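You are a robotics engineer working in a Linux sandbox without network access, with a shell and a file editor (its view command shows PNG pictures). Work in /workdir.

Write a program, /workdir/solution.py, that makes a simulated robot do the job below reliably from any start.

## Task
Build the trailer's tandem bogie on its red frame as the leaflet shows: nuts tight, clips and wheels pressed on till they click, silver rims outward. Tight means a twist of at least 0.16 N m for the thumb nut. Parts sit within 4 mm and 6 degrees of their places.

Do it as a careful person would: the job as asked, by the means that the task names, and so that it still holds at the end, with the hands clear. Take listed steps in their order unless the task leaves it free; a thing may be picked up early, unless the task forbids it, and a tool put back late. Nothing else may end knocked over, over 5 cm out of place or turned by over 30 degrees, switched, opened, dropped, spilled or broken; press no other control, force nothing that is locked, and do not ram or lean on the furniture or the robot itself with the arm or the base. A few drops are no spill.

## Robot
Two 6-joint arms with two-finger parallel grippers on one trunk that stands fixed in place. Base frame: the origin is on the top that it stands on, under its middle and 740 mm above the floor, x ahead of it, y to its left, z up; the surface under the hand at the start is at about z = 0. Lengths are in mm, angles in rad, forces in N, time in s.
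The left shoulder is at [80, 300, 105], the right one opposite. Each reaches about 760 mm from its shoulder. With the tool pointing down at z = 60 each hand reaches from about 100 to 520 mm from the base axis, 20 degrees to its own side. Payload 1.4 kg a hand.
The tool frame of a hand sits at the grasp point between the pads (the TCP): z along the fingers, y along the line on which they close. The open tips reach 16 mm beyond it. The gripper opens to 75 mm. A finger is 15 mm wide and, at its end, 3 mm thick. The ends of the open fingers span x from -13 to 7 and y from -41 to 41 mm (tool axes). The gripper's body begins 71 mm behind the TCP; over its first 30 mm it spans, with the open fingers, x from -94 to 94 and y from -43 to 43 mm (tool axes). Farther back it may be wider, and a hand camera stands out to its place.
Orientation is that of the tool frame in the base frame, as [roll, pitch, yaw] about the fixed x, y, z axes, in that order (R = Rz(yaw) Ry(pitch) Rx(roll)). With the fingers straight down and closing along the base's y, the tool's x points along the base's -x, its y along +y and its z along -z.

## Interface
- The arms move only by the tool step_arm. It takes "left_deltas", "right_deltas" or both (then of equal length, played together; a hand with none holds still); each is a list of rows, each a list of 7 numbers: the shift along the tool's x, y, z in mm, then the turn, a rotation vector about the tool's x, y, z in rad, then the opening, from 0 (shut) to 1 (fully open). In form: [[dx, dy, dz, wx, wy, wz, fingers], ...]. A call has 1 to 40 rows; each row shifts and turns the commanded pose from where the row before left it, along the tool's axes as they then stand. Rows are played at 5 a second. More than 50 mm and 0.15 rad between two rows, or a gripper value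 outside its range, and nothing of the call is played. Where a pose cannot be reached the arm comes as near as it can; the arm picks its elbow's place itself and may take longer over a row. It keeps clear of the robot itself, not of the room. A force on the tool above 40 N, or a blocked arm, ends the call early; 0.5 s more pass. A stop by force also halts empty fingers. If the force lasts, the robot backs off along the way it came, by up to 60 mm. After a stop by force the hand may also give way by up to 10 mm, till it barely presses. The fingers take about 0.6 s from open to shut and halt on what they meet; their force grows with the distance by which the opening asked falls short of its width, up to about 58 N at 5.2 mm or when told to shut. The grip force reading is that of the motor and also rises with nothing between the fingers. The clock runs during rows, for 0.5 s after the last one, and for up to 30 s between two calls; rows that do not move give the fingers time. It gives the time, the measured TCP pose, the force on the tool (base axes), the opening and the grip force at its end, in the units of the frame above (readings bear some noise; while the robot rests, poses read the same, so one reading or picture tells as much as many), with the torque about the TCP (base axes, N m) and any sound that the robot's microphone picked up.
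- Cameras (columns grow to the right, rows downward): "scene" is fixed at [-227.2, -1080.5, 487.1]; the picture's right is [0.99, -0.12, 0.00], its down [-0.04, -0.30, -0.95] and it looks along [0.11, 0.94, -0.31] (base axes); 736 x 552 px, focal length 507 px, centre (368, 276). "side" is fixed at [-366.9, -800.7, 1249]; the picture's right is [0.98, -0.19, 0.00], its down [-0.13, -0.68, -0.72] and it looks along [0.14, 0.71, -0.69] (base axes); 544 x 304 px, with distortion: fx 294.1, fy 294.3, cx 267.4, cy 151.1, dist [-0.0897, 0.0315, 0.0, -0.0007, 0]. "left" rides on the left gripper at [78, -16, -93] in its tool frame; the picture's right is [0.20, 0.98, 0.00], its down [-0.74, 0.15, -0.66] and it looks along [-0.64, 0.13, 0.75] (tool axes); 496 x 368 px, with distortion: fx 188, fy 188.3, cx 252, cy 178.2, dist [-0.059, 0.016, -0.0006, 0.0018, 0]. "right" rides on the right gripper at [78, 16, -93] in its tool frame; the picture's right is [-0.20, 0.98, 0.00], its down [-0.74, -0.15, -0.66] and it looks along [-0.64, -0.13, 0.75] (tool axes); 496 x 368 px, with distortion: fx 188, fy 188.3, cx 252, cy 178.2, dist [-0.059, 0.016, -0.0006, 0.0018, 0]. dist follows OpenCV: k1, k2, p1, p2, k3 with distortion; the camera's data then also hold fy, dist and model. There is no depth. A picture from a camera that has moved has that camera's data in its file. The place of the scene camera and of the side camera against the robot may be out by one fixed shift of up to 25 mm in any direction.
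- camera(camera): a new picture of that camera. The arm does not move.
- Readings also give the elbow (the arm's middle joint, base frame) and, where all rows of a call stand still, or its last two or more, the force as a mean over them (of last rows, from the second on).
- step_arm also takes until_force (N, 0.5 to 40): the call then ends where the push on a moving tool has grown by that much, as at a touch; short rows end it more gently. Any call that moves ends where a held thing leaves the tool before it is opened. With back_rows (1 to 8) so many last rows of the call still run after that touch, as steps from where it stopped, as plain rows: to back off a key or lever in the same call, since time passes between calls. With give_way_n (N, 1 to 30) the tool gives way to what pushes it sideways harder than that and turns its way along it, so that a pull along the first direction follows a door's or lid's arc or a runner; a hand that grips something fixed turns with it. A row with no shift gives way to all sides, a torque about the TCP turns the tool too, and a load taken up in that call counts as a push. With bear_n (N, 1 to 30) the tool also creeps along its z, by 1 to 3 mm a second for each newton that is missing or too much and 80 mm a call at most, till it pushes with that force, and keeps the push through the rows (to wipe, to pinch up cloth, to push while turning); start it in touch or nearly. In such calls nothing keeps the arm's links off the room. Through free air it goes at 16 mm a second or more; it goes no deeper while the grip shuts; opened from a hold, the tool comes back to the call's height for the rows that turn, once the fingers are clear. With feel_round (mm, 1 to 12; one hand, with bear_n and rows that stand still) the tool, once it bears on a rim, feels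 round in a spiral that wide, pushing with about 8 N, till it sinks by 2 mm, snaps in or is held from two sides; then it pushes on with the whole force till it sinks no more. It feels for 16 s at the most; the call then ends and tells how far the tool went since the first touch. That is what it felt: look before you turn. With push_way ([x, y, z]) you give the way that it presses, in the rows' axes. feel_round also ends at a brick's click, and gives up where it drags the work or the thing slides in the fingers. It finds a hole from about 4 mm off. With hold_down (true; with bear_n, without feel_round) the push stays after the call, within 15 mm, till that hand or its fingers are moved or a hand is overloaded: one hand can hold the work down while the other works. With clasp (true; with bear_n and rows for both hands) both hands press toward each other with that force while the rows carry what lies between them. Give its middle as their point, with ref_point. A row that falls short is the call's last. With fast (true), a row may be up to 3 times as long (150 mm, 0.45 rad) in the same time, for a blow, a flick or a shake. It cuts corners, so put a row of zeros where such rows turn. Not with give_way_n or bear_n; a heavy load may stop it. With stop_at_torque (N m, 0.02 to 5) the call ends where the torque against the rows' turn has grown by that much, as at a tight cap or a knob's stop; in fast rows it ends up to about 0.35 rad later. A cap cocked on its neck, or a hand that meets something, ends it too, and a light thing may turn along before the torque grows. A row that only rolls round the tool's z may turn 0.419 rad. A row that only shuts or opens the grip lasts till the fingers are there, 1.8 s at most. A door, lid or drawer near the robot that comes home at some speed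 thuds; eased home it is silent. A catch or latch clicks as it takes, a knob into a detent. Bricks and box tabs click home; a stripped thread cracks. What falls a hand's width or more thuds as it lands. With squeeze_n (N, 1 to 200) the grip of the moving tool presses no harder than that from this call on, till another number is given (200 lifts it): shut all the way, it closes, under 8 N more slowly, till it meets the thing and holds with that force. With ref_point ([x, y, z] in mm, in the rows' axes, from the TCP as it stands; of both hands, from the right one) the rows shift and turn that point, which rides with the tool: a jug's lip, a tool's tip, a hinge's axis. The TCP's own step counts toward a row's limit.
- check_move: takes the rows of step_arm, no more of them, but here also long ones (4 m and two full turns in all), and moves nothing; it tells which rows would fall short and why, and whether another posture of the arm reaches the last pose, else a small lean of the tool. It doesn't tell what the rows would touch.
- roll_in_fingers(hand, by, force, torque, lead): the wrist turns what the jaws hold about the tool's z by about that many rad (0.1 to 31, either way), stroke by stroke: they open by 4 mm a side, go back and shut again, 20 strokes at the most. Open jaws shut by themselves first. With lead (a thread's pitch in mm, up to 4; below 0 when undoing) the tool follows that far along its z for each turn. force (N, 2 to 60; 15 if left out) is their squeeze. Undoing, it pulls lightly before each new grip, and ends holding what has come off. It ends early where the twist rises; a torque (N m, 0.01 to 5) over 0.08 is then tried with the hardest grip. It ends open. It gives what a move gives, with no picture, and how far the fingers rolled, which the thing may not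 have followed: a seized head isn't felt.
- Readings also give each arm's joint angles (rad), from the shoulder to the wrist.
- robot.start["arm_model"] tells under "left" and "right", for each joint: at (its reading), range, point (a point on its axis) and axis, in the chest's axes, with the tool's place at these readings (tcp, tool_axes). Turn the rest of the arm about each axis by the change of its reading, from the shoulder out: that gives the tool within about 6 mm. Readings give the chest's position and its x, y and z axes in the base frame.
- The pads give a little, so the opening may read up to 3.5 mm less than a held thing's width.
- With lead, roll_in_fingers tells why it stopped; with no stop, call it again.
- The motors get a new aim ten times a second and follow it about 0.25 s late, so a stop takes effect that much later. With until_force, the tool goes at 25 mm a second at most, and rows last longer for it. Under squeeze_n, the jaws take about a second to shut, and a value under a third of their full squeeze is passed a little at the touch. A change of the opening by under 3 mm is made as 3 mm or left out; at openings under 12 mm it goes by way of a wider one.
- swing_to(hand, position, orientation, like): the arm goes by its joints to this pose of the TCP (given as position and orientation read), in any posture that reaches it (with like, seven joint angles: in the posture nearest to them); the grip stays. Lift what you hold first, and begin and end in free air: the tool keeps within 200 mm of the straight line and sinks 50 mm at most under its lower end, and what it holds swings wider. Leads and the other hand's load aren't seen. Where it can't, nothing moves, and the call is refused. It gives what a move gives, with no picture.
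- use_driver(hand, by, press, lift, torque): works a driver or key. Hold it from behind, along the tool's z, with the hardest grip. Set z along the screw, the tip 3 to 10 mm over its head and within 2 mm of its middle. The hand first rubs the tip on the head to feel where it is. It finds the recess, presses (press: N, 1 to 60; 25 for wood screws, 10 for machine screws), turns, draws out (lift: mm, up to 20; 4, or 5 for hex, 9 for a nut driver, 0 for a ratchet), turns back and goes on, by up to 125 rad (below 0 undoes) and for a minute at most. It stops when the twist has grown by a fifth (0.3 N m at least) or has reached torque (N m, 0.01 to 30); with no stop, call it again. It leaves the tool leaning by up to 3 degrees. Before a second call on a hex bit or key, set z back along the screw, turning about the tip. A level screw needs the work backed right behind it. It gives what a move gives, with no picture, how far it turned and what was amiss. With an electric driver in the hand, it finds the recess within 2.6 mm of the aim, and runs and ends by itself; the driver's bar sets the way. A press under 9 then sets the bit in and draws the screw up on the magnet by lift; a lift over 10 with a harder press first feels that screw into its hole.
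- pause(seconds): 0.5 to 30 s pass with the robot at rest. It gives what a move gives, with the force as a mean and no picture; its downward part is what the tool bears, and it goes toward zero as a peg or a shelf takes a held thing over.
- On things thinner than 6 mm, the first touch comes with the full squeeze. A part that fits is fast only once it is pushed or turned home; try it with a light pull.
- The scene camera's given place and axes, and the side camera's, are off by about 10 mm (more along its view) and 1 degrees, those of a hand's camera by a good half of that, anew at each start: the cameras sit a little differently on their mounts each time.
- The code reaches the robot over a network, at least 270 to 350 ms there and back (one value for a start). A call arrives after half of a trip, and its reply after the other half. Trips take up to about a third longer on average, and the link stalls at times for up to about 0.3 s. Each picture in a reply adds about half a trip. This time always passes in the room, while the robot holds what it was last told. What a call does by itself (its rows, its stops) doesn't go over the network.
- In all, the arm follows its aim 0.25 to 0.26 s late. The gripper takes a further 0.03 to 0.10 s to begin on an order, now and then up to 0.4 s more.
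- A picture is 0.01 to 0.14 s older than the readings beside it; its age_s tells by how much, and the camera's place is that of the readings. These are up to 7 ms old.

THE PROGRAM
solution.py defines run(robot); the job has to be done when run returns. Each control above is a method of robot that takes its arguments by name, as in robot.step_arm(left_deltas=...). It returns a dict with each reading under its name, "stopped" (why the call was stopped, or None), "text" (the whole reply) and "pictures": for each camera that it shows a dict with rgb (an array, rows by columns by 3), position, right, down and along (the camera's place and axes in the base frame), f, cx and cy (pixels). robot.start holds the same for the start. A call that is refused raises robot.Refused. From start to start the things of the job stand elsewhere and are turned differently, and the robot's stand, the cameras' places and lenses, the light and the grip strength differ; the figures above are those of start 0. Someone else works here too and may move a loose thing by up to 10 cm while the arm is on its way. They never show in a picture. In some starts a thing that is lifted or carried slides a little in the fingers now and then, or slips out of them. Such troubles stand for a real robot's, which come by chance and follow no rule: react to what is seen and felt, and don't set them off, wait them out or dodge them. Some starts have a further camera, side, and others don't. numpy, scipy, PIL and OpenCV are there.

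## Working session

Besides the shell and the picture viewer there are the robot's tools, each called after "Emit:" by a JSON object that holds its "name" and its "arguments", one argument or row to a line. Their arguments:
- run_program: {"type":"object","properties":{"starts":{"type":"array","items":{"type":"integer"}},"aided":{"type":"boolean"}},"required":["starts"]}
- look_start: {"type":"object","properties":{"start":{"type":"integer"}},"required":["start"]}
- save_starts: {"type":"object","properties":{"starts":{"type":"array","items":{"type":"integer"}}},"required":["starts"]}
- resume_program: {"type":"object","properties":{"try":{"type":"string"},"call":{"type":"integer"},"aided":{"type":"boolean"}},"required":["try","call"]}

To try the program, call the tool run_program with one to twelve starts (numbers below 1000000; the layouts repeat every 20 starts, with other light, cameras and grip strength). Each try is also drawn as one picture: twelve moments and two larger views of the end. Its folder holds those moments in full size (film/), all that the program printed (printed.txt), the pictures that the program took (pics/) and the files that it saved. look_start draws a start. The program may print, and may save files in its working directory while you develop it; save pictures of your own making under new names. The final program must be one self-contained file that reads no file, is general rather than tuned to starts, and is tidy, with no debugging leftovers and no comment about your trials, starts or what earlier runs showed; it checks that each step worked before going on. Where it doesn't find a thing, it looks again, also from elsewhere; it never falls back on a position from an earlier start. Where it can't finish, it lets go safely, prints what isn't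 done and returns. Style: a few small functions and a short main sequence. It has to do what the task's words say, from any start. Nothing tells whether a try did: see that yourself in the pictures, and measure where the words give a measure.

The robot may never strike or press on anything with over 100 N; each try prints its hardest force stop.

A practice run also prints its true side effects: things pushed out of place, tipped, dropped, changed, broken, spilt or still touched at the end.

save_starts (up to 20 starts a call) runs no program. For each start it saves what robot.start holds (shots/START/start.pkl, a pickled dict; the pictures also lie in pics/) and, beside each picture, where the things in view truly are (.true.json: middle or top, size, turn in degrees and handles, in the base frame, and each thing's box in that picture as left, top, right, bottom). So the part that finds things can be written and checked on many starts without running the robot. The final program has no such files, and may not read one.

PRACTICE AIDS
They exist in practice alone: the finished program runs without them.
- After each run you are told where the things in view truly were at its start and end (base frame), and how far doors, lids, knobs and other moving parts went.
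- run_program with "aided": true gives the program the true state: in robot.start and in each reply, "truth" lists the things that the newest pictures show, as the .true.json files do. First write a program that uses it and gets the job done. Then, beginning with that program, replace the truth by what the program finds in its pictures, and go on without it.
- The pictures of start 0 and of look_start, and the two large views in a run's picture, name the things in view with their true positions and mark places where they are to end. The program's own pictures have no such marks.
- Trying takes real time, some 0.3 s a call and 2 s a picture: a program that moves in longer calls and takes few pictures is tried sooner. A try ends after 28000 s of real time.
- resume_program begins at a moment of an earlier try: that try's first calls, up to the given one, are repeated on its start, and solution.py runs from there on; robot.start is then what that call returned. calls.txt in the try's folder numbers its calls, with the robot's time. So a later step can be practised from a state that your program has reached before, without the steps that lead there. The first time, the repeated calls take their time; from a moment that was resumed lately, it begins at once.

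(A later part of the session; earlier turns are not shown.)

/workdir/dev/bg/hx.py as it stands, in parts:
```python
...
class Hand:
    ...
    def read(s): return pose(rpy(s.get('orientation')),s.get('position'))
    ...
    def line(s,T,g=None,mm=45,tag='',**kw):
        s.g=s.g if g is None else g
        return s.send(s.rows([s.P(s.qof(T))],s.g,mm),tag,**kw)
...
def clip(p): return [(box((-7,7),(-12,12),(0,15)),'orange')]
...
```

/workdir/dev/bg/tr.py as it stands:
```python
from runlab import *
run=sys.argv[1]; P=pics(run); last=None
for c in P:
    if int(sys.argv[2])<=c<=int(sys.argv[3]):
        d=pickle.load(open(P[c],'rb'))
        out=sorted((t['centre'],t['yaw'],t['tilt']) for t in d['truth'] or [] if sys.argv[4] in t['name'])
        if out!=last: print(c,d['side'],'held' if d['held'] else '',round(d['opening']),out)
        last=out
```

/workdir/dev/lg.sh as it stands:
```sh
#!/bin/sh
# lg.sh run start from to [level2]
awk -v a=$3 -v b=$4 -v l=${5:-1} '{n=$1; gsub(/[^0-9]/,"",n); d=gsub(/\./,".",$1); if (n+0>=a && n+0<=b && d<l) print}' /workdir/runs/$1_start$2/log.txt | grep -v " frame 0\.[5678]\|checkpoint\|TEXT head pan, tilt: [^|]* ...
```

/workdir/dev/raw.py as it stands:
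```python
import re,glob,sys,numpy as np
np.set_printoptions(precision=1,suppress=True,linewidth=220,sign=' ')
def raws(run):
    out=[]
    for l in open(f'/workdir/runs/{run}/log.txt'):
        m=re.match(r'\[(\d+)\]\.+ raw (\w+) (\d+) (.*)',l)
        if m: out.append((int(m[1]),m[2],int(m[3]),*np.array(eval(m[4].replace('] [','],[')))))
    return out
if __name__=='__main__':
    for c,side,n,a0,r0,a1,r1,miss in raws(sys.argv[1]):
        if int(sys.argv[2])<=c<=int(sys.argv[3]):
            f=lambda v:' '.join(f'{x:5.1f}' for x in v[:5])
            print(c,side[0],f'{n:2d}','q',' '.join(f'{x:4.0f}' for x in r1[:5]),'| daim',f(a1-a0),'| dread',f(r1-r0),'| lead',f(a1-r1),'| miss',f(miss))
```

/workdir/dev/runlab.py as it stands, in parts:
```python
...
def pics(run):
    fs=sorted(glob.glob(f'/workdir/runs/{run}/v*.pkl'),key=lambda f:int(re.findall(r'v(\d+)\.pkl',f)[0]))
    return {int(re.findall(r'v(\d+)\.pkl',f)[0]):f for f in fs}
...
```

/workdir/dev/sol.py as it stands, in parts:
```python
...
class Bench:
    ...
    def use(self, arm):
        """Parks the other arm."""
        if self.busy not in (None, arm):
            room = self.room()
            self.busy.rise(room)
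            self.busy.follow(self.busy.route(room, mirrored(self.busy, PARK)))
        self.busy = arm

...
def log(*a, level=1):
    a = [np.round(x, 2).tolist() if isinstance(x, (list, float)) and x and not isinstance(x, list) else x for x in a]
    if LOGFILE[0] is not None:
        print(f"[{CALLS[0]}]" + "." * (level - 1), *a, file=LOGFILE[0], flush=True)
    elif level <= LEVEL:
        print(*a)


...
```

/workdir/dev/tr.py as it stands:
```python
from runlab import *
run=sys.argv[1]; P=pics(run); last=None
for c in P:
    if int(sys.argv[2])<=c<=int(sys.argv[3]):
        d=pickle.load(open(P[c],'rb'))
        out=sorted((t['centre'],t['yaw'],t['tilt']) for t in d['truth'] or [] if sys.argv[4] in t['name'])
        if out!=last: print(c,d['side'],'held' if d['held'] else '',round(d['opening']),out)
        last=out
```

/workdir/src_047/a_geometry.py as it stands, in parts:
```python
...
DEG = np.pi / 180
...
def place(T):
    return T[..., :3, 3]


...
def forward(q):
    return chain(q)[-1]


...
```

```bash
cd /workdir/dev; cat > /tmp/t.py <<'E'
from raw import *
import sol
from sol import forward,place,DEG
import matplotlib; matplotlib.use('Agg'); import matplotlib.pyplot as plt
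fig,ax=plt.subplots(4,2,figsize=(16,11))
for j,(run,side) in enumerate((('047_start71','left'),('047_start73','right'))):
    R=[r for r in raws(run) if r[1]==side]; c=np.array([r[0] for r in R]); A=np.array([r[5] for r in R]); Q=np.array([r[6] for r in R])
    d=place(forward(A*DEG))-place(forward(Q*DEG))
    ax[0,j].plot(c,d,'.',ms=3); ax[0,j].set_ylim(-25,25); ax[0,j].legend('xyz'); ax[0,j].grid()
    ax[1,j].plot(c,(A-Q)[:,2],'.',ms=3); ax[1,j].plot(c,Q[:,2]/10,'.',ms=2); ax[1,j].grid()
    ax[2,j].scatter(Q[:,2],(A-Q)[:,2],c=c,s=6,cmap='jet'); ax[2,j].grid()
    ax[3,j].scatter(Q[:,2],(A-Q)[:,1],c=c,s=6,cmap='jet'); ax[3,j].grid()
plt.tight_layout(); plt.savefig('v.png',dpi=80)
E
PYTHONPATH=.:$PYTHONPATH python /tmp/t.py; sed -n 108,147p ../src/a_geometry.py; grep -n "resync\|TEXT" ../runs/047_start71/log.txt | cut -c1-110| head -12
```

```text
JOINT_AXES = Z, Y, Y, Y, X, Z
LINKS = shift([[0, 0, 0], [20, 0, 0], [0, 0, 264], [-60, 0, 245], [0, 0, 74], [0, 0, 0]])
TOOL = shift([44, 0, 166.3])
LOWER = np.array([-2.5, -1.536, .4, -1.536, -1.536, -2.059])
UPPER = np.array([2.5, 2.059, 3.054, 1.536, 1.536, 2.059])


def chain(q):
    """The poses of the six joints and of the tool, from the shoulder."""
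    poses = [np.eye(4)]
    for k, axis in enumerate(JOINT_AXES):
        poses.append(poses[-1] @ LINKS[k] @ turn(axis, q[..., k]))
    return poses[1:] + [poses[-1] @ TOOL]


def forward(q):
    return chain(q)[-1]


def inverse(T):
    """The joint angles for a tool pose given from the shoulder; beyond their limits where it is out of reach."""
    wrist = place(T @ inv(TOOL))
    pan = np.arctan2(wrist[..., 1], wrist[..., 0])
    M = turn(Z, -pan) @ T
    roll, pitch = -np.arcsin(np.clip(M[..., 1, 2], -1, 1)), np.arctan2(M[..., 0, 2], M[..., 2, 2]) % (2 * np.pi)
    M = turn(X, -roll) @ turn(Y, -pitch) @ M
    out, up = length(wrist[..., :2]) - 20 - 74 * np.sin(pitch), wrist[..., 2] - 74 * np.cos(pitch)
    upper, fore = 264, np.hypot(60, 245)
    cosine = (out ** 2 + up ** 2 - upper ** 2 - fore ** 2) / (2 * upper * fore)
    bend = np.arccos(np.clip(cosine, -1, 1))
    lift = np.arctan2(out, up) - np.arctan2(fore * np.sin(bend), upper + fore * np.cos(bend))
    elbow = bend + np.arctan2(60, 245)
    return np.stack([pan, lift, elbow, pitch - lift - elbow, roll, np.arctan2(M[..., 1, 0], M[..., 0, 0])], -1)


def leeway(q):
    """How far the joints are from their nearest limit; negative where out of reach."""
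    return np.minimum(q - LOWER, UPPER - q).min(-1)
674:[273] TEXT heard: thud | stopped in row 6 (right hand): the held thing left the tool; the commanded pose i
675:[274] resync [0. 0. 0.] 37.46
1434:[627] TEXT stopped in row 19 (right hand): the torque grew by the amount asked; the commanded pose is now
1435:[628] resync [ 0.2 -0.3 -0.2] 13.62
1475:[647] TEXT stopped in row 6 (right hand): the torque grew by the amount asked; the commanded pose is now 
1476:[648] resync [-0.  -0.1  0. ] 19.97
2096:[974] TEXT stopped in row 3 (right hand): the torque grew by the amount asked; the commanded pose is now 
2097:[975] resync [ 0.2 -0.2  0.1] 23.2
2108:[983] TEXT stopped in row 9 (right hand): the torque grew by the amount asked; the commanded pose is now 
2109:[984] resync [ 0.3 -0.3 -0. ] 25.87
2352:[1081] TEXT stopped in row 3 (right hand): the held thing left the tool; the commanded pose is now the me
2353:[1082] resync [-0.3  0.1 -0. ] 34.63Traceback (most recent call last):
  File "/tmp/t.py", line 4, in <module>
    import matplotlib; matplotlib.use('Agg'); import matplotlib.pyplot as plt
    ^^^^^^^^^^^^^^^^^
ModuleNotFoundError: No module named 'matplotlib'
```

View /workdir/dev/v.png

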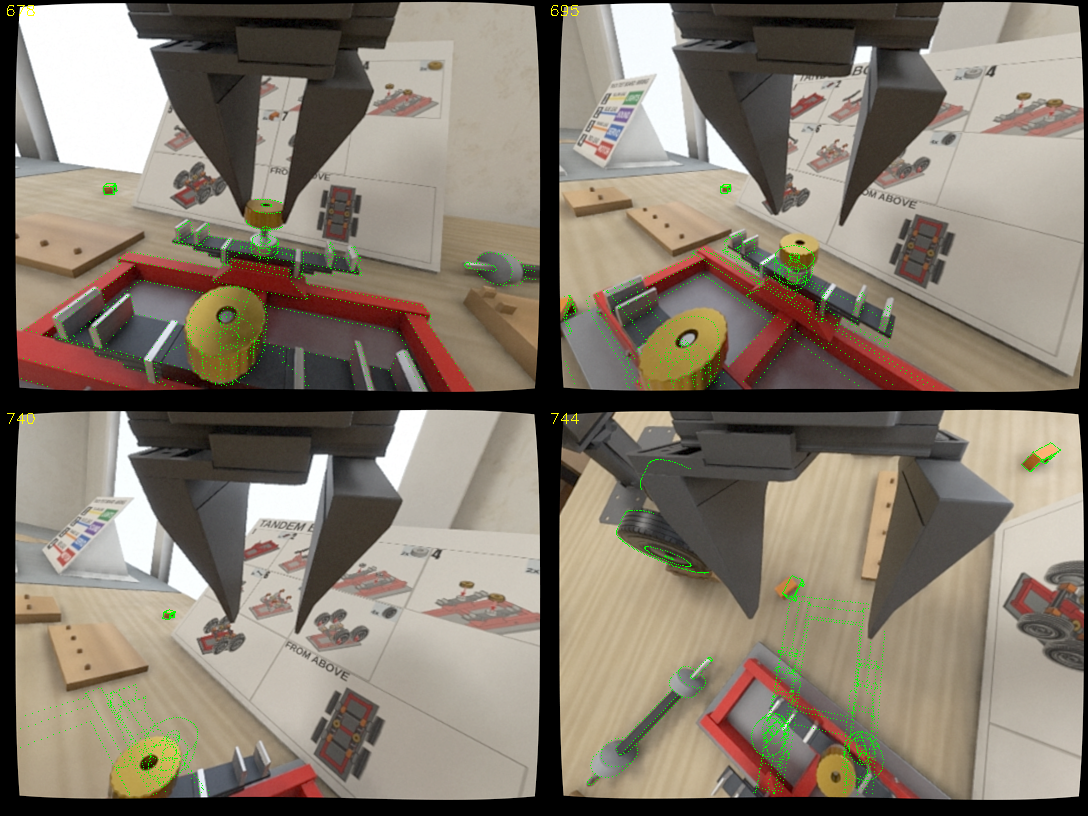

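```bash
cd /workdir/dev; cat > plot.py <<'E'
import cv2,numpy as np
COL=[(0,0,220),(0,160,0),(220,0,0),(0,150,220),(160,0,160),(90,90,90)]
def panel(x,ys,yl,title='',c=None,size=(760,240)):
    W,H=size; im=np.full((H,W,3),255,np.uint8); x=np.array(x,float); x0,x1=x.min(),x.max()
    fx=lambda v:int(40+(v-x0)/(x1-x0+1e-9)*(W-50)); fy=lambda v:int(H-16-(v-yl[0])/(yl[1]-yl[0])*(H-24))
    for v in np.linspace(*yl,5): cv2.line(im,(40,fy(v)),(W,fy(v)),(210,)*3); cv2.putText(im,f'{v:.3g}',(0,fy(v)+4),0,.4,(0,0,0))
    for v in np.linspace(x0,x1,6): cv2.putText(im,f'{v:.4g}',(fx(v)-20,H-2),0,.4,(0,0,0))
    if c is not None: cc=cv2.applyColorMap((255*(np.array(c)-min(c))/(np.ptp(c)+1e-9)).astype(np.uint8)[:,None],cv2.COLORMAP_JET)[:,0]
    for k,y in enumerate(ys):
        for i,(a,b) in enumerate(zip(x,y)): cv2.circle(im,(fx(a),fy(np.clip(b,*yl))),1,COL[k] if c is None else cc[i].tolist(),-1)
    cv2.putText(im,title,(50,14),0,.5,(0,0,0)); return im
def save(cols): cv2.imwrite('v.png',np.hstack([np.vstack(c) for c in cols]))
E
cat > /tmp/t.py <<'E'
from raw import *
from plot import *
from sol import forward,place,DEG
cols=[]
for j,(run,side) in enumerate((('047_start71','left'),('047_start73','right'))):
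    R=[r for r in raws(run) if r[1]==side]; c=np.array([r[0] for r in R]); A=np.array([r[5] for r in R]); Q=np.array([r[6] for r in R])
    d=place(forward(A*DEG))-place(forward(Q*DEG))
    cols.append([panel(c,d.T,(-24,24),run+side+' aim-read xyz (r,g,b)'),panel(c,[(A-Q)[:,2],Q[:,2]/10],(-4,12),'lead3, q3/10'),panel(Q[:,2],[(A-Q)[:,2]],(-4,12),'lead3 vs q3',c),panel(Q[:,2],[(A-Q)[:,1]],(-6,6),'lead2 vs q3',c)])
save(cols)
E
PYTHONPATH=.:$PYTHONPATH python /tmp/t.py
```

```text
(no output)
```

View /workdir/dev/v.png

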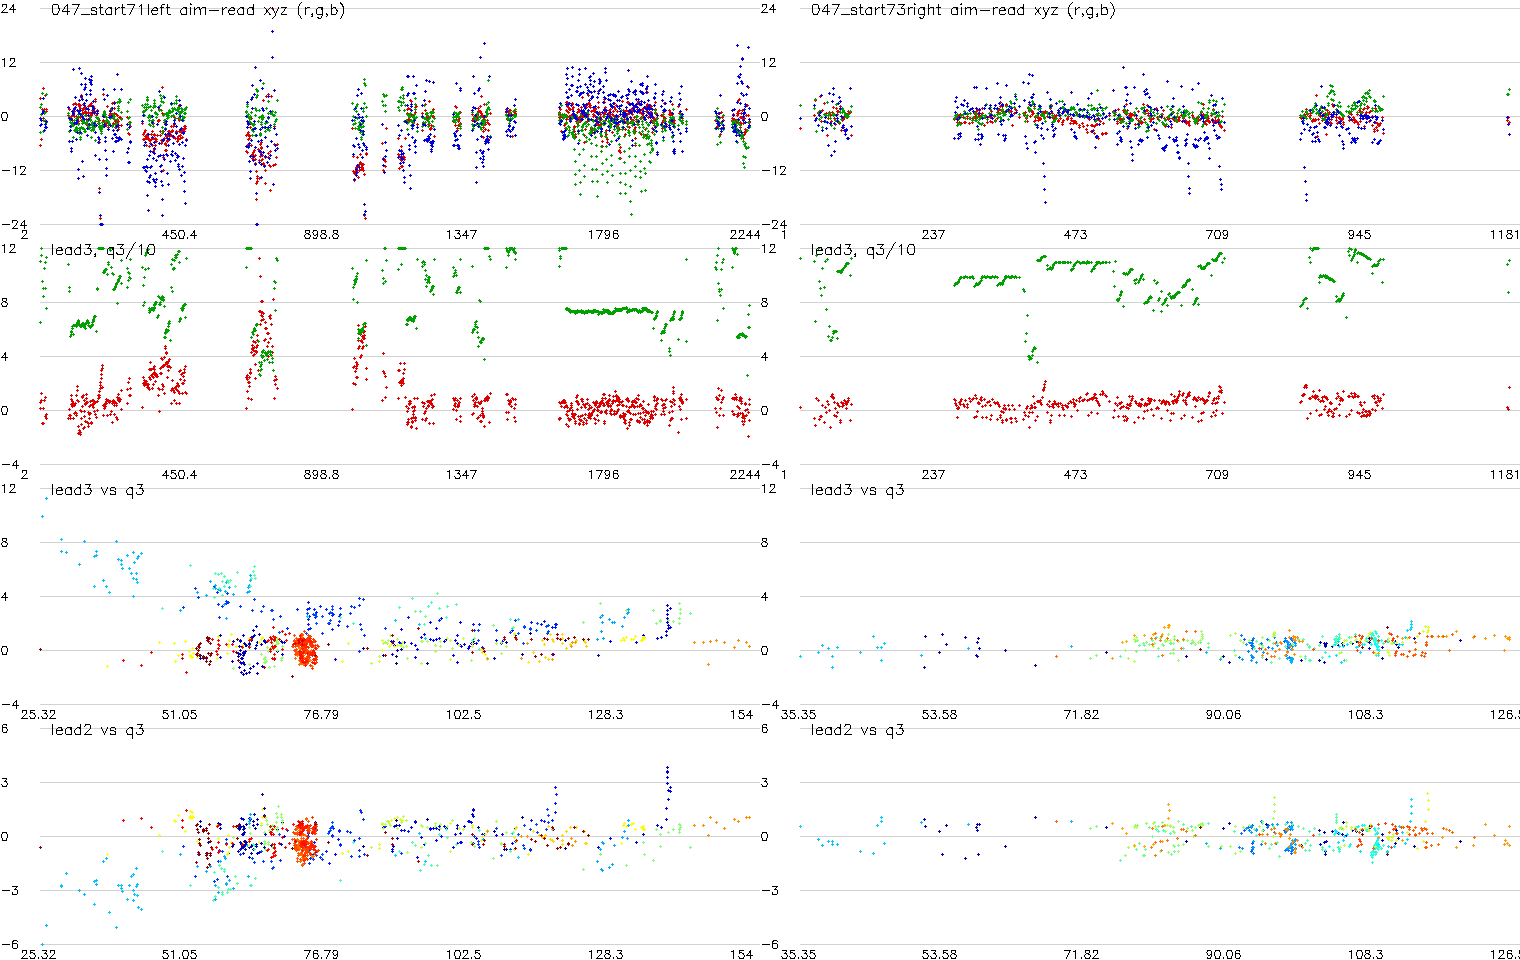

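```bash
cd /workdir/dev; cat > /tmp/t.py <<'E'
from raw import *
from sol import forward,place,DEG
res={}
for s in (58,59,64,67,72,77,73,76,71,69):
    run=f'047_start{s}'; R=raws(run); L=open(f'/workdir/runs/{run}/log.txt').read()
    syn=[int(c) for c in re.findall(r'\[(\d+)\] resync',L)]
    seg=[]
    for r in R:
        if not seg or seg[-1][0][1]!=r[1]: seg.append([])
        seg[-1].append(r)
    for k in range(2,len(seg)):
        a,b=seg[k-2],seg[k]
        own=[c for c in syn if a[0][0]<=c<=a[-1][0]+2]; a=[r for r in a if not own or r[0]>own[-1]]
        own=[c for c in syn if b[0][0]<=c<=b[-1][0]+2]; b=[r for r in b if not own or r[0]<own[0]]
        if len(a)<20 or len(b)<20: continue
        n=sum(seg[k-1][0][0]<=c<=seg[k-1][-1][0]+1 for c in syn)
        m=lambda g:np.median([place(forward(r[5]*DEG))-place(forward(r[6]*DEG)) for r in g],0)
        res.setdefault(min(n,3),[]).append(round(float(np.linalg.norm(m(b)-m(a))),1))
for n in sorted(res): print(n,len(res[n]),np.median(res[n]),sorted(res[n])[-8:])
E
PYTHONPATH=.:$PYTHONPATH python /tmp/t.py
```

```text
0 46 2.75 [4.2, 4.2, 4.4, 4.4, 5.0, 5.3, 5.4, 5.8]
1 3 3.1 [2.0, 3.1, 6.3]
2 14 3.45 [3.4, 3.5, 3.8, 5.0, 5.1, 5.2, 5.5, 8.2]
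3 2 3.0 [2.3, 3.7]
```

```bash
cd /workdir/dev; W=150 ./lg.sh 047 71 1600 2250 | grep -v " route\|choose\|stroke \|found\|hover\|calibrated\|pair\|fingers \|load" | cut -c1-140 | awk '/pinched/{printf "%s %s %s %s; ",$1,$3,$4,$5; next}{print}' | head -90; python tr.py 047_start71 1650 2300 wheel | cut -c1-200 | tail -22
```

```text
[1620] led in wheel 0 0 2.8 [-0.7 0.2 -2.4] [4.4, 4.1, 0.2] (438.3,-119.3,89.0 yaw 153 z [0.57, -0.3, -0.77])
[1622] cheapest right 27.8 (474.0,-121.0,71.5 yaw 153 z [0.38, -0.19, -0.91])
[1636] TEXT heard: snap
[1636] 25 55.6 snap; [1639] SEATED wheel 0 (0.76, [0.0, -0.0, -1.0]) (0.39, [-3.0, -6.0, -0.0])
[1646] inspect wheel left (253.6,154.4,43.7 yaw 1 z [0.02, -1.0, -0.0]) 0.57 [2.9 5.8 -6.3]
[1646] shine -0.39 4.4 (253.6,154.4,43.7 yaw 1 z [-0.02, 1.0, 0.0])
[1651] shine -0.4 0.21 (253.6,154.4,43.7 yaw 1 z [-0.02, 1.0, 0.0])
[1662] gripped -0.7 25.6 [0.5 0. -0.3]
[1694] led in wheel 3 0 20.9 [9.1 18.8 0.2] [-2.1, 3.9, -2.9] (427.0,49.5,98.0 yaw 153 z [0.28, -0.18, -0.94])
[1709] led in wheel 3 2.2 21.3 [8.6 19.5 -0.1] [-0.3, 2.9, -2.0] (427.0,49.5,98.0 yaw 153 z [0.28, -0.18, -0.94])
[1722] led in wheel 3 -2.2 21.2 [9.4 18.9 0.3] [-1.1, 3.7, -1.4] (427.0,49.5,98.0 yaw 153 z [0.28, -0.18, -0.94])
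[1747] led in wheel 3 0 21.5 [8.9 19.6 -0.5] [0.5, 2.1, -0.3] (426.8,50.3,100.1 yaw 153 z [0.27, -0.2, -0.94])
[1762] led in wheel 3 4.4 21.4 [9.2 19.3 -1. ] [-2.5, 4.6, -0.4] (426.8,50.3,100.1 yaw 153 z [0.27, -0.2, -0.94])
[1778] led in wheel 3 -4.4 21.3 [9.5 19.1 -0.1] [6.2, -1.1, 1.9] (426.8,50.3,100.1 yaw 153 z [0.27, -0.2, -0.94])
[1794] led in wheel 3 2j 21.5 [9.2 19.5 -1.2] [4.4, 1.1, 1.4] (426.8,50.3,100.1 yaw 153 z [0.27, -0.2, -0.94])
[1809] led in wheel 3 (-0-2j) 21.8 [9.3 19.7 -0.2] [-0.3, 3.8, -2.2] (426.8,50.3,100.1 yaw 153 z [0.27, -0.2, -0.94])
[1836] led in wheel 3 0 21.5 [9.5 19.3 -0.6] [-0.7, 3.6, -1.8] (426.2,50.4,99.7 yaw 153 z [0.27, -0.21, -0.94])
[1852] led in wheel 3 (3+2j) 21.8 [9.2 19.8 -0. ] [-0.1, 3.3, -1.6] (426.2,50.4,99.7 yaw 153 z [0.27, -0.21, -0.94])
[1869] led in wheel 3 (3-2j) 21.4 [8.1 19.9 -0.9] [1.4, 2.6, -0.4] (426.2,50.4,99.7 yaw 153 z [0.27, -0.21, -0.94])
[1884] led in wheel 3 (-3+2j) 22.1 [9.7 19.8 -0.8] [2.8, 0.9, -0.5] (426.2,50.4,99.7 yaw 153 z [0.27, -0.21, -0.94])
[1900] led in wheel 3 (-3-2j) 21.5 [9. 19.5 -0.6] [0.1, 3.7, -1.3] (426.2,50.4,99.7 yaw 153 z [0.27, -0.21, -0.94])
[1914] led in wheel 3 6.6 22.4 [8.7 20.6 -0.6] [-0.9, 3.2, -0.6] (426.2,50.4,99.7 yaw 153 z [0.27, -0.21, -0.94])
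[1937] led in wheel 3 -6.6 0.3 [-0.7 0.7 -0.7] [-2.7, 3.5, -2.2] (426.2,50.4,99.7 yaw 153 z [0.27, -0.21, -0.94])
[1939] cheapest left 27.6 (431.1,27.9,70.6 yaw 153 z [0.31, -0.15, -0.94])
[1954] 25 54.2 ; [1955] 25 54.2 ; [1956] 35 54.2 ; [1957] 35 54.2 ; [1958] 45 54.0 ; [1959] 45 54.0 ; [1960] 200 54.0 ; [1961] 200 54.0 ; [1962] TROUBLE the wheel isn't fast
[1965] SEATED wheel 3 (0.43, [-0.0, 0.0, -0.0]) (0.54, [2.0, 3.0, -2.0]) (0.34, [3.0, 5.0, -2.0]) (0.27, [5.0, 11.0, -0.0])
[1965] cheapest left 27.2 (431.0,28.4,69.1 yaw 154 z [0.23, -0.11, -0.97])
[1980] 25 54.2 ; [1981] 25 54.2 ; [1982] 35 54.2 ; [1983] 35 54.2 ; [1984] 45 54.0 ; [1985] 45 54.0 ; [1986] 200 54.0 ; [1987] 200 54.0 ; [1988] TROUBLE the wheel isn't fast
[1992] SEATED wheel 3 (0.37, [0.0, -0.0, -1.0]) (0.56, [2.0, 3.0, -2.0]) (0.35, [3.0, 5.0, -1.0]) (0.28, [5.0, 11.0, -1.0])
[1992] cheapest left 27.6 (431.6,27.7,70.6 yaw 154 z [0.31, -0.15, -0.94])
[2008] 25 54.2 ; [2009] 25 54.2 ; [2010] 35 54.2 ; [2011] 35 54.2 ; [2012] 45 54.0 ; [2013] 45 54.0 ; [2014] 200 54.0 ; [2015] 200 54.0 ; [2016] TROUBLE the wheel isn't fast
[2019] SEATED wheel 3 (0.4, [0.0, 0.0, -1.0]) (0.51, [2.0, 3.0, -2.0]) (0.33, [3.0, 5.0, -1.0]) (0.26, [6.0, 11.0, -1.0])
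[2019] cheapest left 27.6 (431.2,28.3,70.6 yaw 154 z [0.31, -0.15, -0.94])
[2033] 25 54.2 ; [2034] 25 54.2 ; [2035] 35 54.2 ; [2036] 35 54.2 ; [2037] 45 54.0 ; [2038] 45 54.0 ; [2039] 200 54.0 ; [2040] 200 54.0 ; [2041] TROUBLE the wheel isn't fast
[2044] SEATED wheel 3 (0.34, [0.0, -0.0, -1.0]) (0.34, [3.0, 5.0, -1.0])
[2050] inspect wheel right (521.9,-458.1,40.6 yaw 94 z [0.93, 0.07, 0.35]) 0.38 [9.7 -44. -4.6]
[2050] TROUBLE the wheel isn't where it was
[2061] shine 0.31 0 (523.1,-456.0,40.8 yaw -82 z [0.94, 0.13, 0.31])
[2061] searched wheel [('(217.1,-163.5,50.0 yaw 166 z [-0.24, -0.97, -0.0])', np.float64(0.69)), ('(523.1,-456.0,40.8 yaw -82 z [0.94, 0.13,
[2066] inspect wheel right (523.0,-455.8,40.8 yaw -82 z [0.94, 0.12, 0.31]) 0.36 [-0.2 0.1 -0. ]
[2066] TROUBLE the wheel isn't where it was
[2073] inspect wheel right (217.1,-164.3,50.8 yaw 167 z [-0.22, -0.98, -0.01]) 0.68 [0. -0.9 0.8]
[2073] shine 0.42 3.48 (217.1,-164.3,50.8 yaw 167 z [-0.22, -0.98, -0.01])
[2083] gripped 0.5 25.6 [-0.2 0. 0.5]
[2114] led in wheel 1 0 -0.4 [0.2 0.4 -0.3] [-4.0, -3.2, -1.7] (357.2,-77.9,92.8 yaw 153 z [0.15, -0.08, -0.99])
[2116] cheapest right 26.8 (382.0,-73.4,68.2 yaw 154 z [0.16, -0.08, -0.98])
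[2131] TEXT heard: snap
[2131] 25 55.6 snap; [2134] SEATED wheel 1 (0.67, [-0.0, -0.0, 0.0]) (0.39, [-3.0, -6.0, 0.0])
[2186] shine -3.6 0 (253.2,212.8,48.0 yaw -2 z [-0.03, -1.0, 0.0])
[2186] searched wheel [('(253.2,212.8,48.0 yaw -2 z [0.03, 1.0, -0.0])', np.float64(0.65))]
[2193] inspect wheel left (253.7,212.9,47.6 yaw -2 z [0.04, 1.0, -0.0]) 0.55 [0.6 0.1 -0.5]
[2193] shine 0.32 3.6 (253.7,212.9,47.6 yaw -2 z [0.04, 1.0, -0.0])
[2203] gripped -0.5 25.6 [-0.8 0. -0.4]
[2232] led in wheel 2 0 -0.2 [-0.4 -0.8 0.5] [-2.1, 0.9, -1.3] (509.3,6.9,91.1 yaw 155 z [0.44, -0.24, -0.86])
[2234] cheapest left inf (517.5,-14.2,72.9 yaw 154 z [0.69, -0.34, -0.64])
[2234] TROUBLE no room for the hand
[2237] frame 0.25 [-0.3 0.5 0.6] [0.1 -0. 0.2]
[2245] sought [np.float64(0.53), np.float64(0.53), np.float64(0.46), np.float64(0.49)] [-0.5 -0.8 0.8] [-0.4 -0. -0. ]
[2245] TROUBLE the frame may have moved
1670 left held 26 [([209.0, -157.0, 50.0], -165.0, 90), ([235.0, 221.0, 50.0], -3.0, 90), ([428.0, 96.0, 63.0], 155.0, 91), ([450.0, -114.0, 57.0], -25.0, 90)]
1676 left held 26 [([209.0, -157.0, 50.0], -165.0, 90), ([235.0, 221.0, 50.0], -3.0, 90), ([427.0, 98.0, 67.0], 153.0, 90), ([450.0, -114.0, 57.0], -25.0, 90)]
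1730 left held 26 [([209.0, -157.0, 50.0], -165.0, 90), ([235.0, 221.0, 50.0], -3.0, 90), ([430.0, 98.0, 61.0], 153.0, 89), ([450.0, -114.0, 57.0], -25.0, 90)]
1818 left held 26 [([209.0, -157.0, 50.0], -165.0, 90), ([235.0, 221.0, 50.0], -3.0, 90), ([429.0, 98.0, 62.0], 151.0, 88), ([450.0, -114.0, 57.0], -25.0, 90)]
1942 left  75 [([209.0, -157.0, 50.0], -165.0, 90), ([235.0, 221.0, 50.0], -3.0, 90), ([415.0, 61.0, 56.0], 154.0, 90), ([450.0, -114.0, 57.0], -25.0, 90)]
1965 left  75 [([209.0, -157.0, 50.0], -165.0, 90), ([235.0, 221.0, 50.0], -3.0, 90), ([413.0, 56.0, 56.0], 154.0, 90), ([450.0, -114.0, 57.0], -25.0, 90)]
1992 left  75 [([209.0, -157.0, 50.0], -165.0, 90), ([235.0, 221.0, 50.0], -3.0, 90), ([414.0, 56.0, 56.0], 154.0, 90), ([450.0, -114.0, 57.0], -25.0, 90)]
2089 right held 26 [([235.0, 221.0, 50.0], -3.0, 90), ([336.0, -108.0, 57.0], -123.0, 89), ([414.0, 56.0, 56.0], 154.0, 90), ([450.0, -114.0, 57.0], -25.0, 90)]
2119 right  75 [([235.0, 221.0, 50.0], -3.0, 90), ([355.0, -72.0, 57.0], -128.0, 89), ([415.0, 60.0, 56.0], 154.0, 90), ([450.0, -114.0, 57.0], -25.0, 90)]
2134 right  75 [([235.0, 221.0, 50.0], -3.0, 90), ([355.0, -70.0, 57.0], 155.0, 90), ([415.0, 60.0, 56.0], 155.0, 90), ([450.0, -114.0, 57.0], -25.0, 90)]
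2163 right  0 [([203.0, -186.0, 11.0], -101.0, 0), ([235.0, 221.0, 50.0], -3.0, 90), ([355.0, -70.0, 57.0], 155.0, 90), ([415.0, 60.0, 56.0], 155.0, 90), ([450.0, -114.0, 57.0], -25.0, 90)]
2165 right  0 [([235.0, 221.0, 50.0], -3.0, 90), ([355.0, -70.0, 57.0], 155.0, 90), ([415.0, 60.0, 56.0], 155.0, 90), ([450.0, -114.0, 57.0], -25.0, 90)]
2176 right  0 [([235.0, 192.0, 11.0], -90.0, 0), ([235.0, 221.0, 50.0], -3.0, 90), ([355.0, -70.0, 57.0], 155.0, 90), ([415.0, 60.0, 56.0], 155.0, 90), ([450.0, -114.0, 57.0], -25.0, 90)]
2178 right  0 [([235.0, 221.0, 50.0], -3.0, 90), ([355.0, -70.0, 57.0], 155.0, 90), ([415.0, 60.0, 56.0], 155.0, 90), ([450.0, -114.0, 57.0], -25.0, 90)]
2184 right  0 [([203.0, -186.0, 11.0], -101.0, 0), ([235.0, 221.0, 50.0], -3.0, 90), ([355.0, -70.0, 57.0], 155.0, 90), ([415.0, 60.0, 56.0], 155.0, 90), ([450.0, -114.0, 57.0], -25.0, 90)]
2186 right  0 [([235.0, 192.0, 11.0], -90.0, 0), ([235.0, 221.0, 50.0], -3.0, 90), ([355.0, -70.0, 57.0], 155.0, 90), ([415.0, 60.0, 56.0], 155.0, 90), ([450.0, -114.0, 57.0], -25.0, 90)]
2190 left  75 [([235.0, 221.0, 50.0], -3.0, 90), ([355.0, -70.0, 57.0], 155.0, 90), ([415.0, 60.0, 56.0], 155.0, 90), ([450.0, -114.0, 57.0], -25.0, 90)]
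2193 left  75 [([235.0, 192.0, 11.0], -90.0, 0), ([235.0, 221.0, 50.0], -3.0, 90), ([355.0, -70.0, 57.0], 155.0, 90), ([415.0, 60.0, 56.0], 155.0, 90), ([450.0, -114.0, 57.0], -25.0, 90)]
2197 left  40 [([235.0, 221.0, 50.0], -3.0, 90), ([355.0, -70.0, 57.0], 155.0, 90), ([415.0, 60.0, 56.0], 155.0, 90), ([450.0, -114.0, 57.0], -25.0, 90)]
2211 left held 26 [([355.0, -70.0, 57.0], 155.0, 90), ([415.0, 60.0, 56.0], 155.0, 90), ([450.0, -114.0, 57.0], -25.0, 90), ([525.0, 52.0, 58.0], 162.0, 88)]
2237 left  40 [([355.0, -70.0, 57.0], 155.0, 90), ([415.0, 60.0, 56.0], 155.0, 90), ([450.0, -117.0, 57.0], -24.0, 90), ([509.0, 16.0, 57.0], 157.0, 90)]
2239 left  74 [([357.0, -71.0, 57.0], 156.0, 90), ([415.0, 60.0, 56.0], 156.0, 90), ([450.0, -117.0, 57.0], -24.0, 90), ([509.0, 16.0, 57.0], 156.0, 90)]
```

```bash
cd /workdir/dev; grep "^\[\(16[4-9][0-9]\|17[0-3][0-9]\|181[0-9]\)\] \(load\|hover\|frame\)" ../runs/047_start71/log.txt | cut -c1-150; python runlab.py 047_start71 $(python - <<'E'
from runlab import *
P=pics('047_start71'); print(' '.join(str(c) for c in P if 1641<=c<=1676), 1730, 1965)
E
)
```

```text
[1653] hover wheel 0.48 [ 0.4 -0.7  0.4] [ 0.1 -0.  -0.9] (223.4,153.9,64.7 yaw 1 z [0.64, 0.01, -0.77])
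[1670] load 0.4 [0.8 0.  4.4] [-1.1 -0.5 -0.5] 25.6
[1670] frame 0.69 [0.1 0.9 0.3] [-0.4 -0.1 -0.1]
[1676] load 0.49 [ 0.3 -0.   0.1] [-0.7 -0.4 -0.1] 25.6
[1676] frame 0.72 [-0.9  0.8  0.4] [-0.3 -0.  -0.2]
[1730] load 0.53 [ 0.2 -0.   1.6] [-1.1  0.1 -0.2] 25.6
[1730] frame 0.7 [-0.5  0.   1. ] [-0.4  0.  -0.1]
[1818] load 0.54 [-0.1  0.1 -0.2] [-0.3  0.6 -0.1] 25.6
[1818] frame 0.7 [-0.2 -0.2  1. ] [-0.4  0.   0. ]
```

View /workdir/dev/v.png

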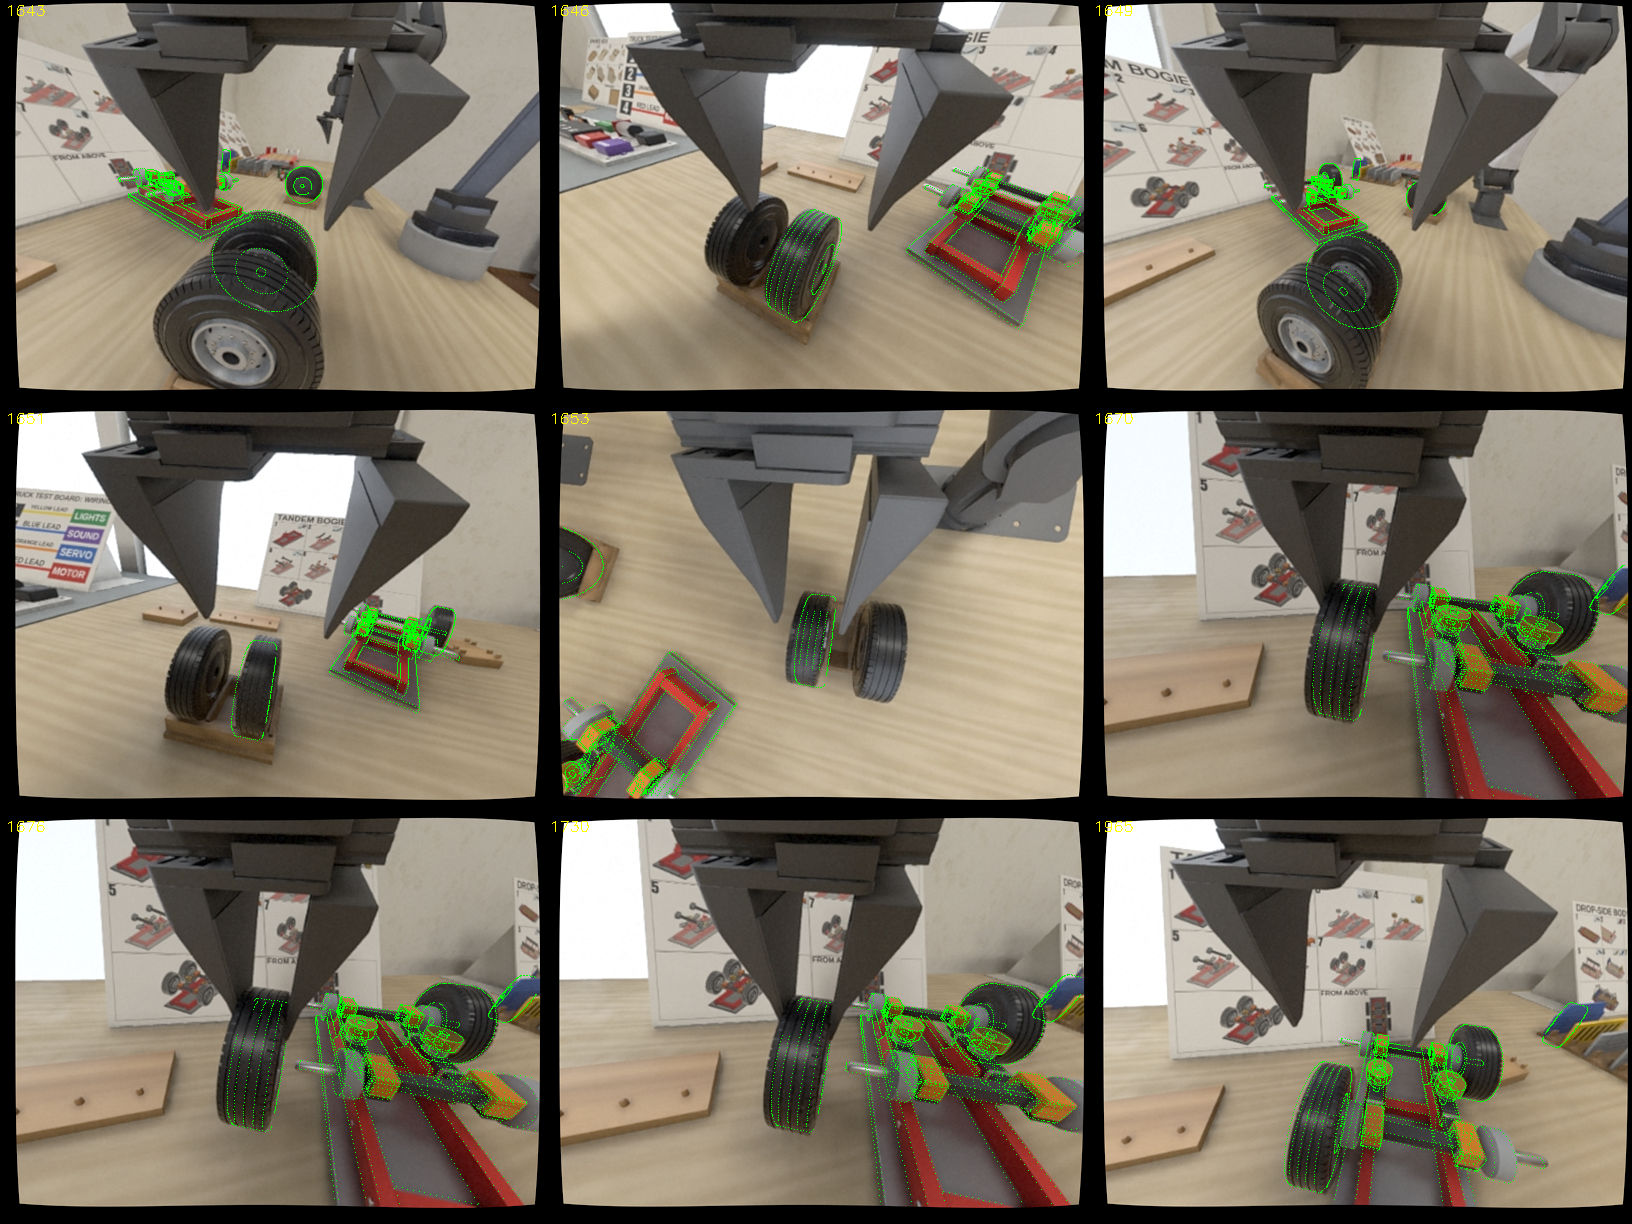

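```bash
cd /workdir/dev; grep "pair\|found wheel\|calibrated" ../runs/047_start71/log.txt | cut -c1-150; W=170 ./lg.sh 047 71 1000 1600 | grep -v " route\|choose\|stroke \|hover\|load\|\] press \|cheapest\|SEATED" | cut -c1-150 | head -60;
```

```text
[47] calibrated 19 [array([-1.3,  0.9, -1.2, -4.2,  1.7, -2.4]), array([-1.2, -0.8,  0.9, -1.2,  0.9, -1.3])]
[47] calibrated 19 [array([-1. ,  0.5, -0.2, -4.9,  1.9, -2.2]), array([-1.1, -0.2,  0.3, -0.8,  1. , -1.3])]
[47] calibrated 19 [array([-0.9,  0.2,  0.1, -5. ,  1.9, -2.1]), array([-1.1,  0.4, -0. , -0.8,  1.1, -1.3])]
[47] pair (210.5,-191.2,47.7 yaw 167 z [0.22, 0.98, 0.0]) 0.6
[47] pair (251.0,177.8,46.4 yaw 177 z [0.05, 1.0, 0.0]) 0.59
[47] calibrated 47 [array([-0.8,  0.4,  0.1, -5.2,  2. , -2.2]), array([-1. ,  0.6,  0.1, -1. ,  1.1, -1.1])]
[47] calibrated 47 [array([-0.8,  0.3,  0.2, -5.2,  2. , -2.2]), array([-1.1,  0.5,  0.1, -1. ,  1.1, -1.1])]
[47] pair (210.2,-191.3,48.7 yaw 166 z [0.24, 0.97, 0.05]) 0.59
[47] pair (251.9,177.2,45.3 yaw 178 z [0.04, 1.0, 0.0]) 0.58
[47] found wheel (203.4,-219.2,50.0 yaw 166 z [-0.24, -0.97, -0.0]) 0.69 1.0
[47] found wheel (217.1,-163.5,50.0 yaw 166 z [-0.24, -0.97, -0.0]) 0.69 3.48
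[47] found wheel (250.7,148.6,50.0 yaw 178 z [0.04, 1.0, 0.0]) 0.68 4.4
[47] found wheel (253.1,205.9,50.0 yaw 178 z [0.04, 1.0, 0.0]) 0.68 1.21
[1005] gripped 0.6 9.4 [0.3 0. 0.5]
[1029] led in axle 1 0 1.0 [0.6 0.4 1. ] [0.2, 0.0, 3.9] (398.2,-10.4,66.8 yaw 64 z [-0.22, -0.45, -0.86])
[1033] awkward 3.2 Grip(width=np.float64(15.0), mounts=False, slant=0.2617993877991494)
[1038] inspect axle right (577.0,-287.1,14.9 yaw -173 z [-0.12, 0.99, -0.0]) 0.7 [0.5 -0.3 -2.2]
[1038] awkward 3.2 Grip(width=np.float64(15.0), mounts=False, slant=0.2617993877991494)
[1048] gripped 0.3 9.4 [0.6 0. -0.2]
[1048] drop inf 12.9 (210.0,20.0,16.0 yaw 40 z [0.64, -0.77, 0.0]) 0
[1068] inspect axle right (206.1,18.3,18.4 yaw 41 z [0.66, -0.75, -0.01]) 0.69 [-3. -1.2 2.4]
[1079] gripped -1.9 9.4 [-2.6 0. -1.6]
[1081] TEXT stopped in row 3 (right hand): the held thing left the tool
[1082] resync [-0.3 0.1 -0. ] 34.63
[1082] TROUBLE stopped in row 3 (right hand): the held thing left the tool
[1094] searched axle [('(246.2,44.8,16.4 yaw -143 z [-0.6, 0.8, 0.01])', np.float64(0.64))]
[1100] inspect axle right (245.4,45.5,17.7 yaw -143 z [-0.6, 0.8, 0.01]) 0.72 [-0.8 0.7 1.4]
[1110] gripped -1.7 9.4 [-0.4 0. -0.7]
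[1128] led in axle 0 0 3.0 [-0.1 0.2 3. ] [0.8, -0.4, 3.7] (488.9,-66.1,64.9 yaw -117 z [0.14, 0.3, -0.94])
[1141] inspect clip left (218.5,286.8,6.0 yaw 81 z [0.0, -0.0, 1.0]) 0.74 [-0.4 0.2 -0.2]
[1154] gripped 1.3 23.2 [0. 0. 1.4]
[1156] TEXT left hand out of reach, approached as far as the arm can: row 18 (row 18: joint 4 at its end (1 is at the shoulder); short by 32.0 mm and 
[1157] resync [0.3 0.4 -0.3] 0.23
[1157] TROUBLE the arm fell short
[1158] drop 17.3 17.3 (260.0,10.0,7.5 yaw 20 z [0.0, 0.0, 1.0]) 0.0
[1172] led in clip 1 0 9.5 [-1.5 -0.4 9.5] [2.4, -0.4, 7.0] (383.1,-44.3,72.9 yaw -116 z [-0.19, -0.38, -0.91])
[1189] led in clip 1 (1+1.3j) 1.5 [-0.3 -0.9 1.5] [-3.5, 0.1, 0.0] (383.1,-44.3,72.9 yaw -116 z [-0.19, -0.38, -0.91])
[1206] TEXT heard: snap
[1206] pressed [-1.9 -1.4 2.2] snap
[1216] inspect clip left (326.2,490.6,5.8 yaw 0 z [0.0, 0.0, 1.0]) 0.7 [-0.2 1.5 0.9]
[1223] inspect clip left (376.1,132.9,5.4 yaw -41 z [0.0, -0.0, 1.0]) 0.77 [-7.6 0.2 -1.6]
[1232] gripped -0.7 13.2 [-0.5 0. -0.7]
[1232] drop inf 17.6 (260.0,10.0,7.5 yaw 0 z [0.0, 0.0, 1.0]) 0.0
[1253] inspect clip right (260.9,11.0,7.8 yaw -2 z [0.0, 0.0, 1.0]) 0.77 [2.1 -0.7 0.3]
[1263] gripped 0.7 23.2 [-0.1 0. 0.8]
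[1284] led in clip 2 0 -1.1 [-0.3 0.9 -1.2] [0.3, 0.1, 2.3] (502.8,-40.2,74.9 yaw -117 z [0.24, 0.48, -0.84])
[1304] TEXT heard: snap
[1304] pressed [-0.9 0.2 1.9] snap
[1316] gripped 0.7 13.2 [-0.4 0. 0.7]
[1316] drop inf 20.4 (260.0,10.0,7.5 yaw 0 z [0.0, 0.0, 1.0]) 0.0
[1337] inspect clip right (259.8,11.8,7.9 yaw 4 z [0.0, 0.0, 1.0]) 0.76 [0.2 0.9 0.4]
[1349] gripped 0.6 23.2 [-0.3 0. 2.8]
[1363] led in clip 3 0 1.0 [0.4 0.5 0.6] [-1.7, 0.0, 0.1] (409.1,7.6,76.0 yaw -117 z [0.14, 0.3, -0.94])
[1382] TEXT heard: snap
[1382] pressed [-0.1 0.3 2.8] snap
[1391] inspect clip left (650.4,339.3,7.5 yaw -53 z [-0.0, -0.0, 1.0]) 0.55 [-0.8 0.3 1.5]
[1405] gripped 1.1 13.2 [1.6 0. 0.4]
[1405] drop inf 22.8 (260.0,10.0,7.5 yaw 60 z [0.0, 0.0, 1.0]) 0.0
[1431] inspect clip right (260.3,9.4,7.5 yaw -120 z [-0.0, 0.0, 1.0]) 0.7 [-0.7 0.1 0. ]
[1440] gripped 0.5 23.2 [0.5 0. 0.4]
[1453] led in clip 0 0 0.6 [0. 0.5 0.6] [2.9, -0.9, 4.0] (473.2,-98.1,73.1 yaw -117 z [0.16, 0.34, -0.93])
[1471] TEXT heard: snap
[1471] pressed [-0.6 0.1 2. ] snap
[1480] inspect wheel left (252.5,209.5,49.5 yaw 179 z [0.02, 1.0, -0.0]) 0.65 [-0.5 3.6 -0.5]
[1480] shine 0.28 1.21 (252.5,209.5,49.5 yaw 179 z [0.02, 1.0, -0.0])
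[1491] gripped 0.2 25.6 [-0.3 0. -0.3]
[1492] TEXT stopped in row 8 (left hand): the held thing left the tool
[1493] resync [0. 0. 0.] 9.0
[1493] TROUBLE stopped in row 8 (left hand): the held thing left the tool
[1503] shine 0.0 0 (512.2,-414.1,45.1 yaw 115 z [0.91, 0.41, 0.05])
[1503] searched wheel [('(203.4,-219.2,50.0 yaw 166 z [-0.24, -0.97, -0.0])', np.float64(0.69)), ('(217.1,-163.5,50.0 yaw 166 z [-0.24, -0.97, -0.0])'
[1509] inspect wheel right (203.8,-220.2,50.8 yaw 167 z [-0.23, -0.97, -0.0]) 0.6 [0.3 -1. 0.8]
[1509] shine 0.22 1.0 (203.8,-220.2,50.8 yaw 167 z [-0.23, -0.97, -0.0])
```

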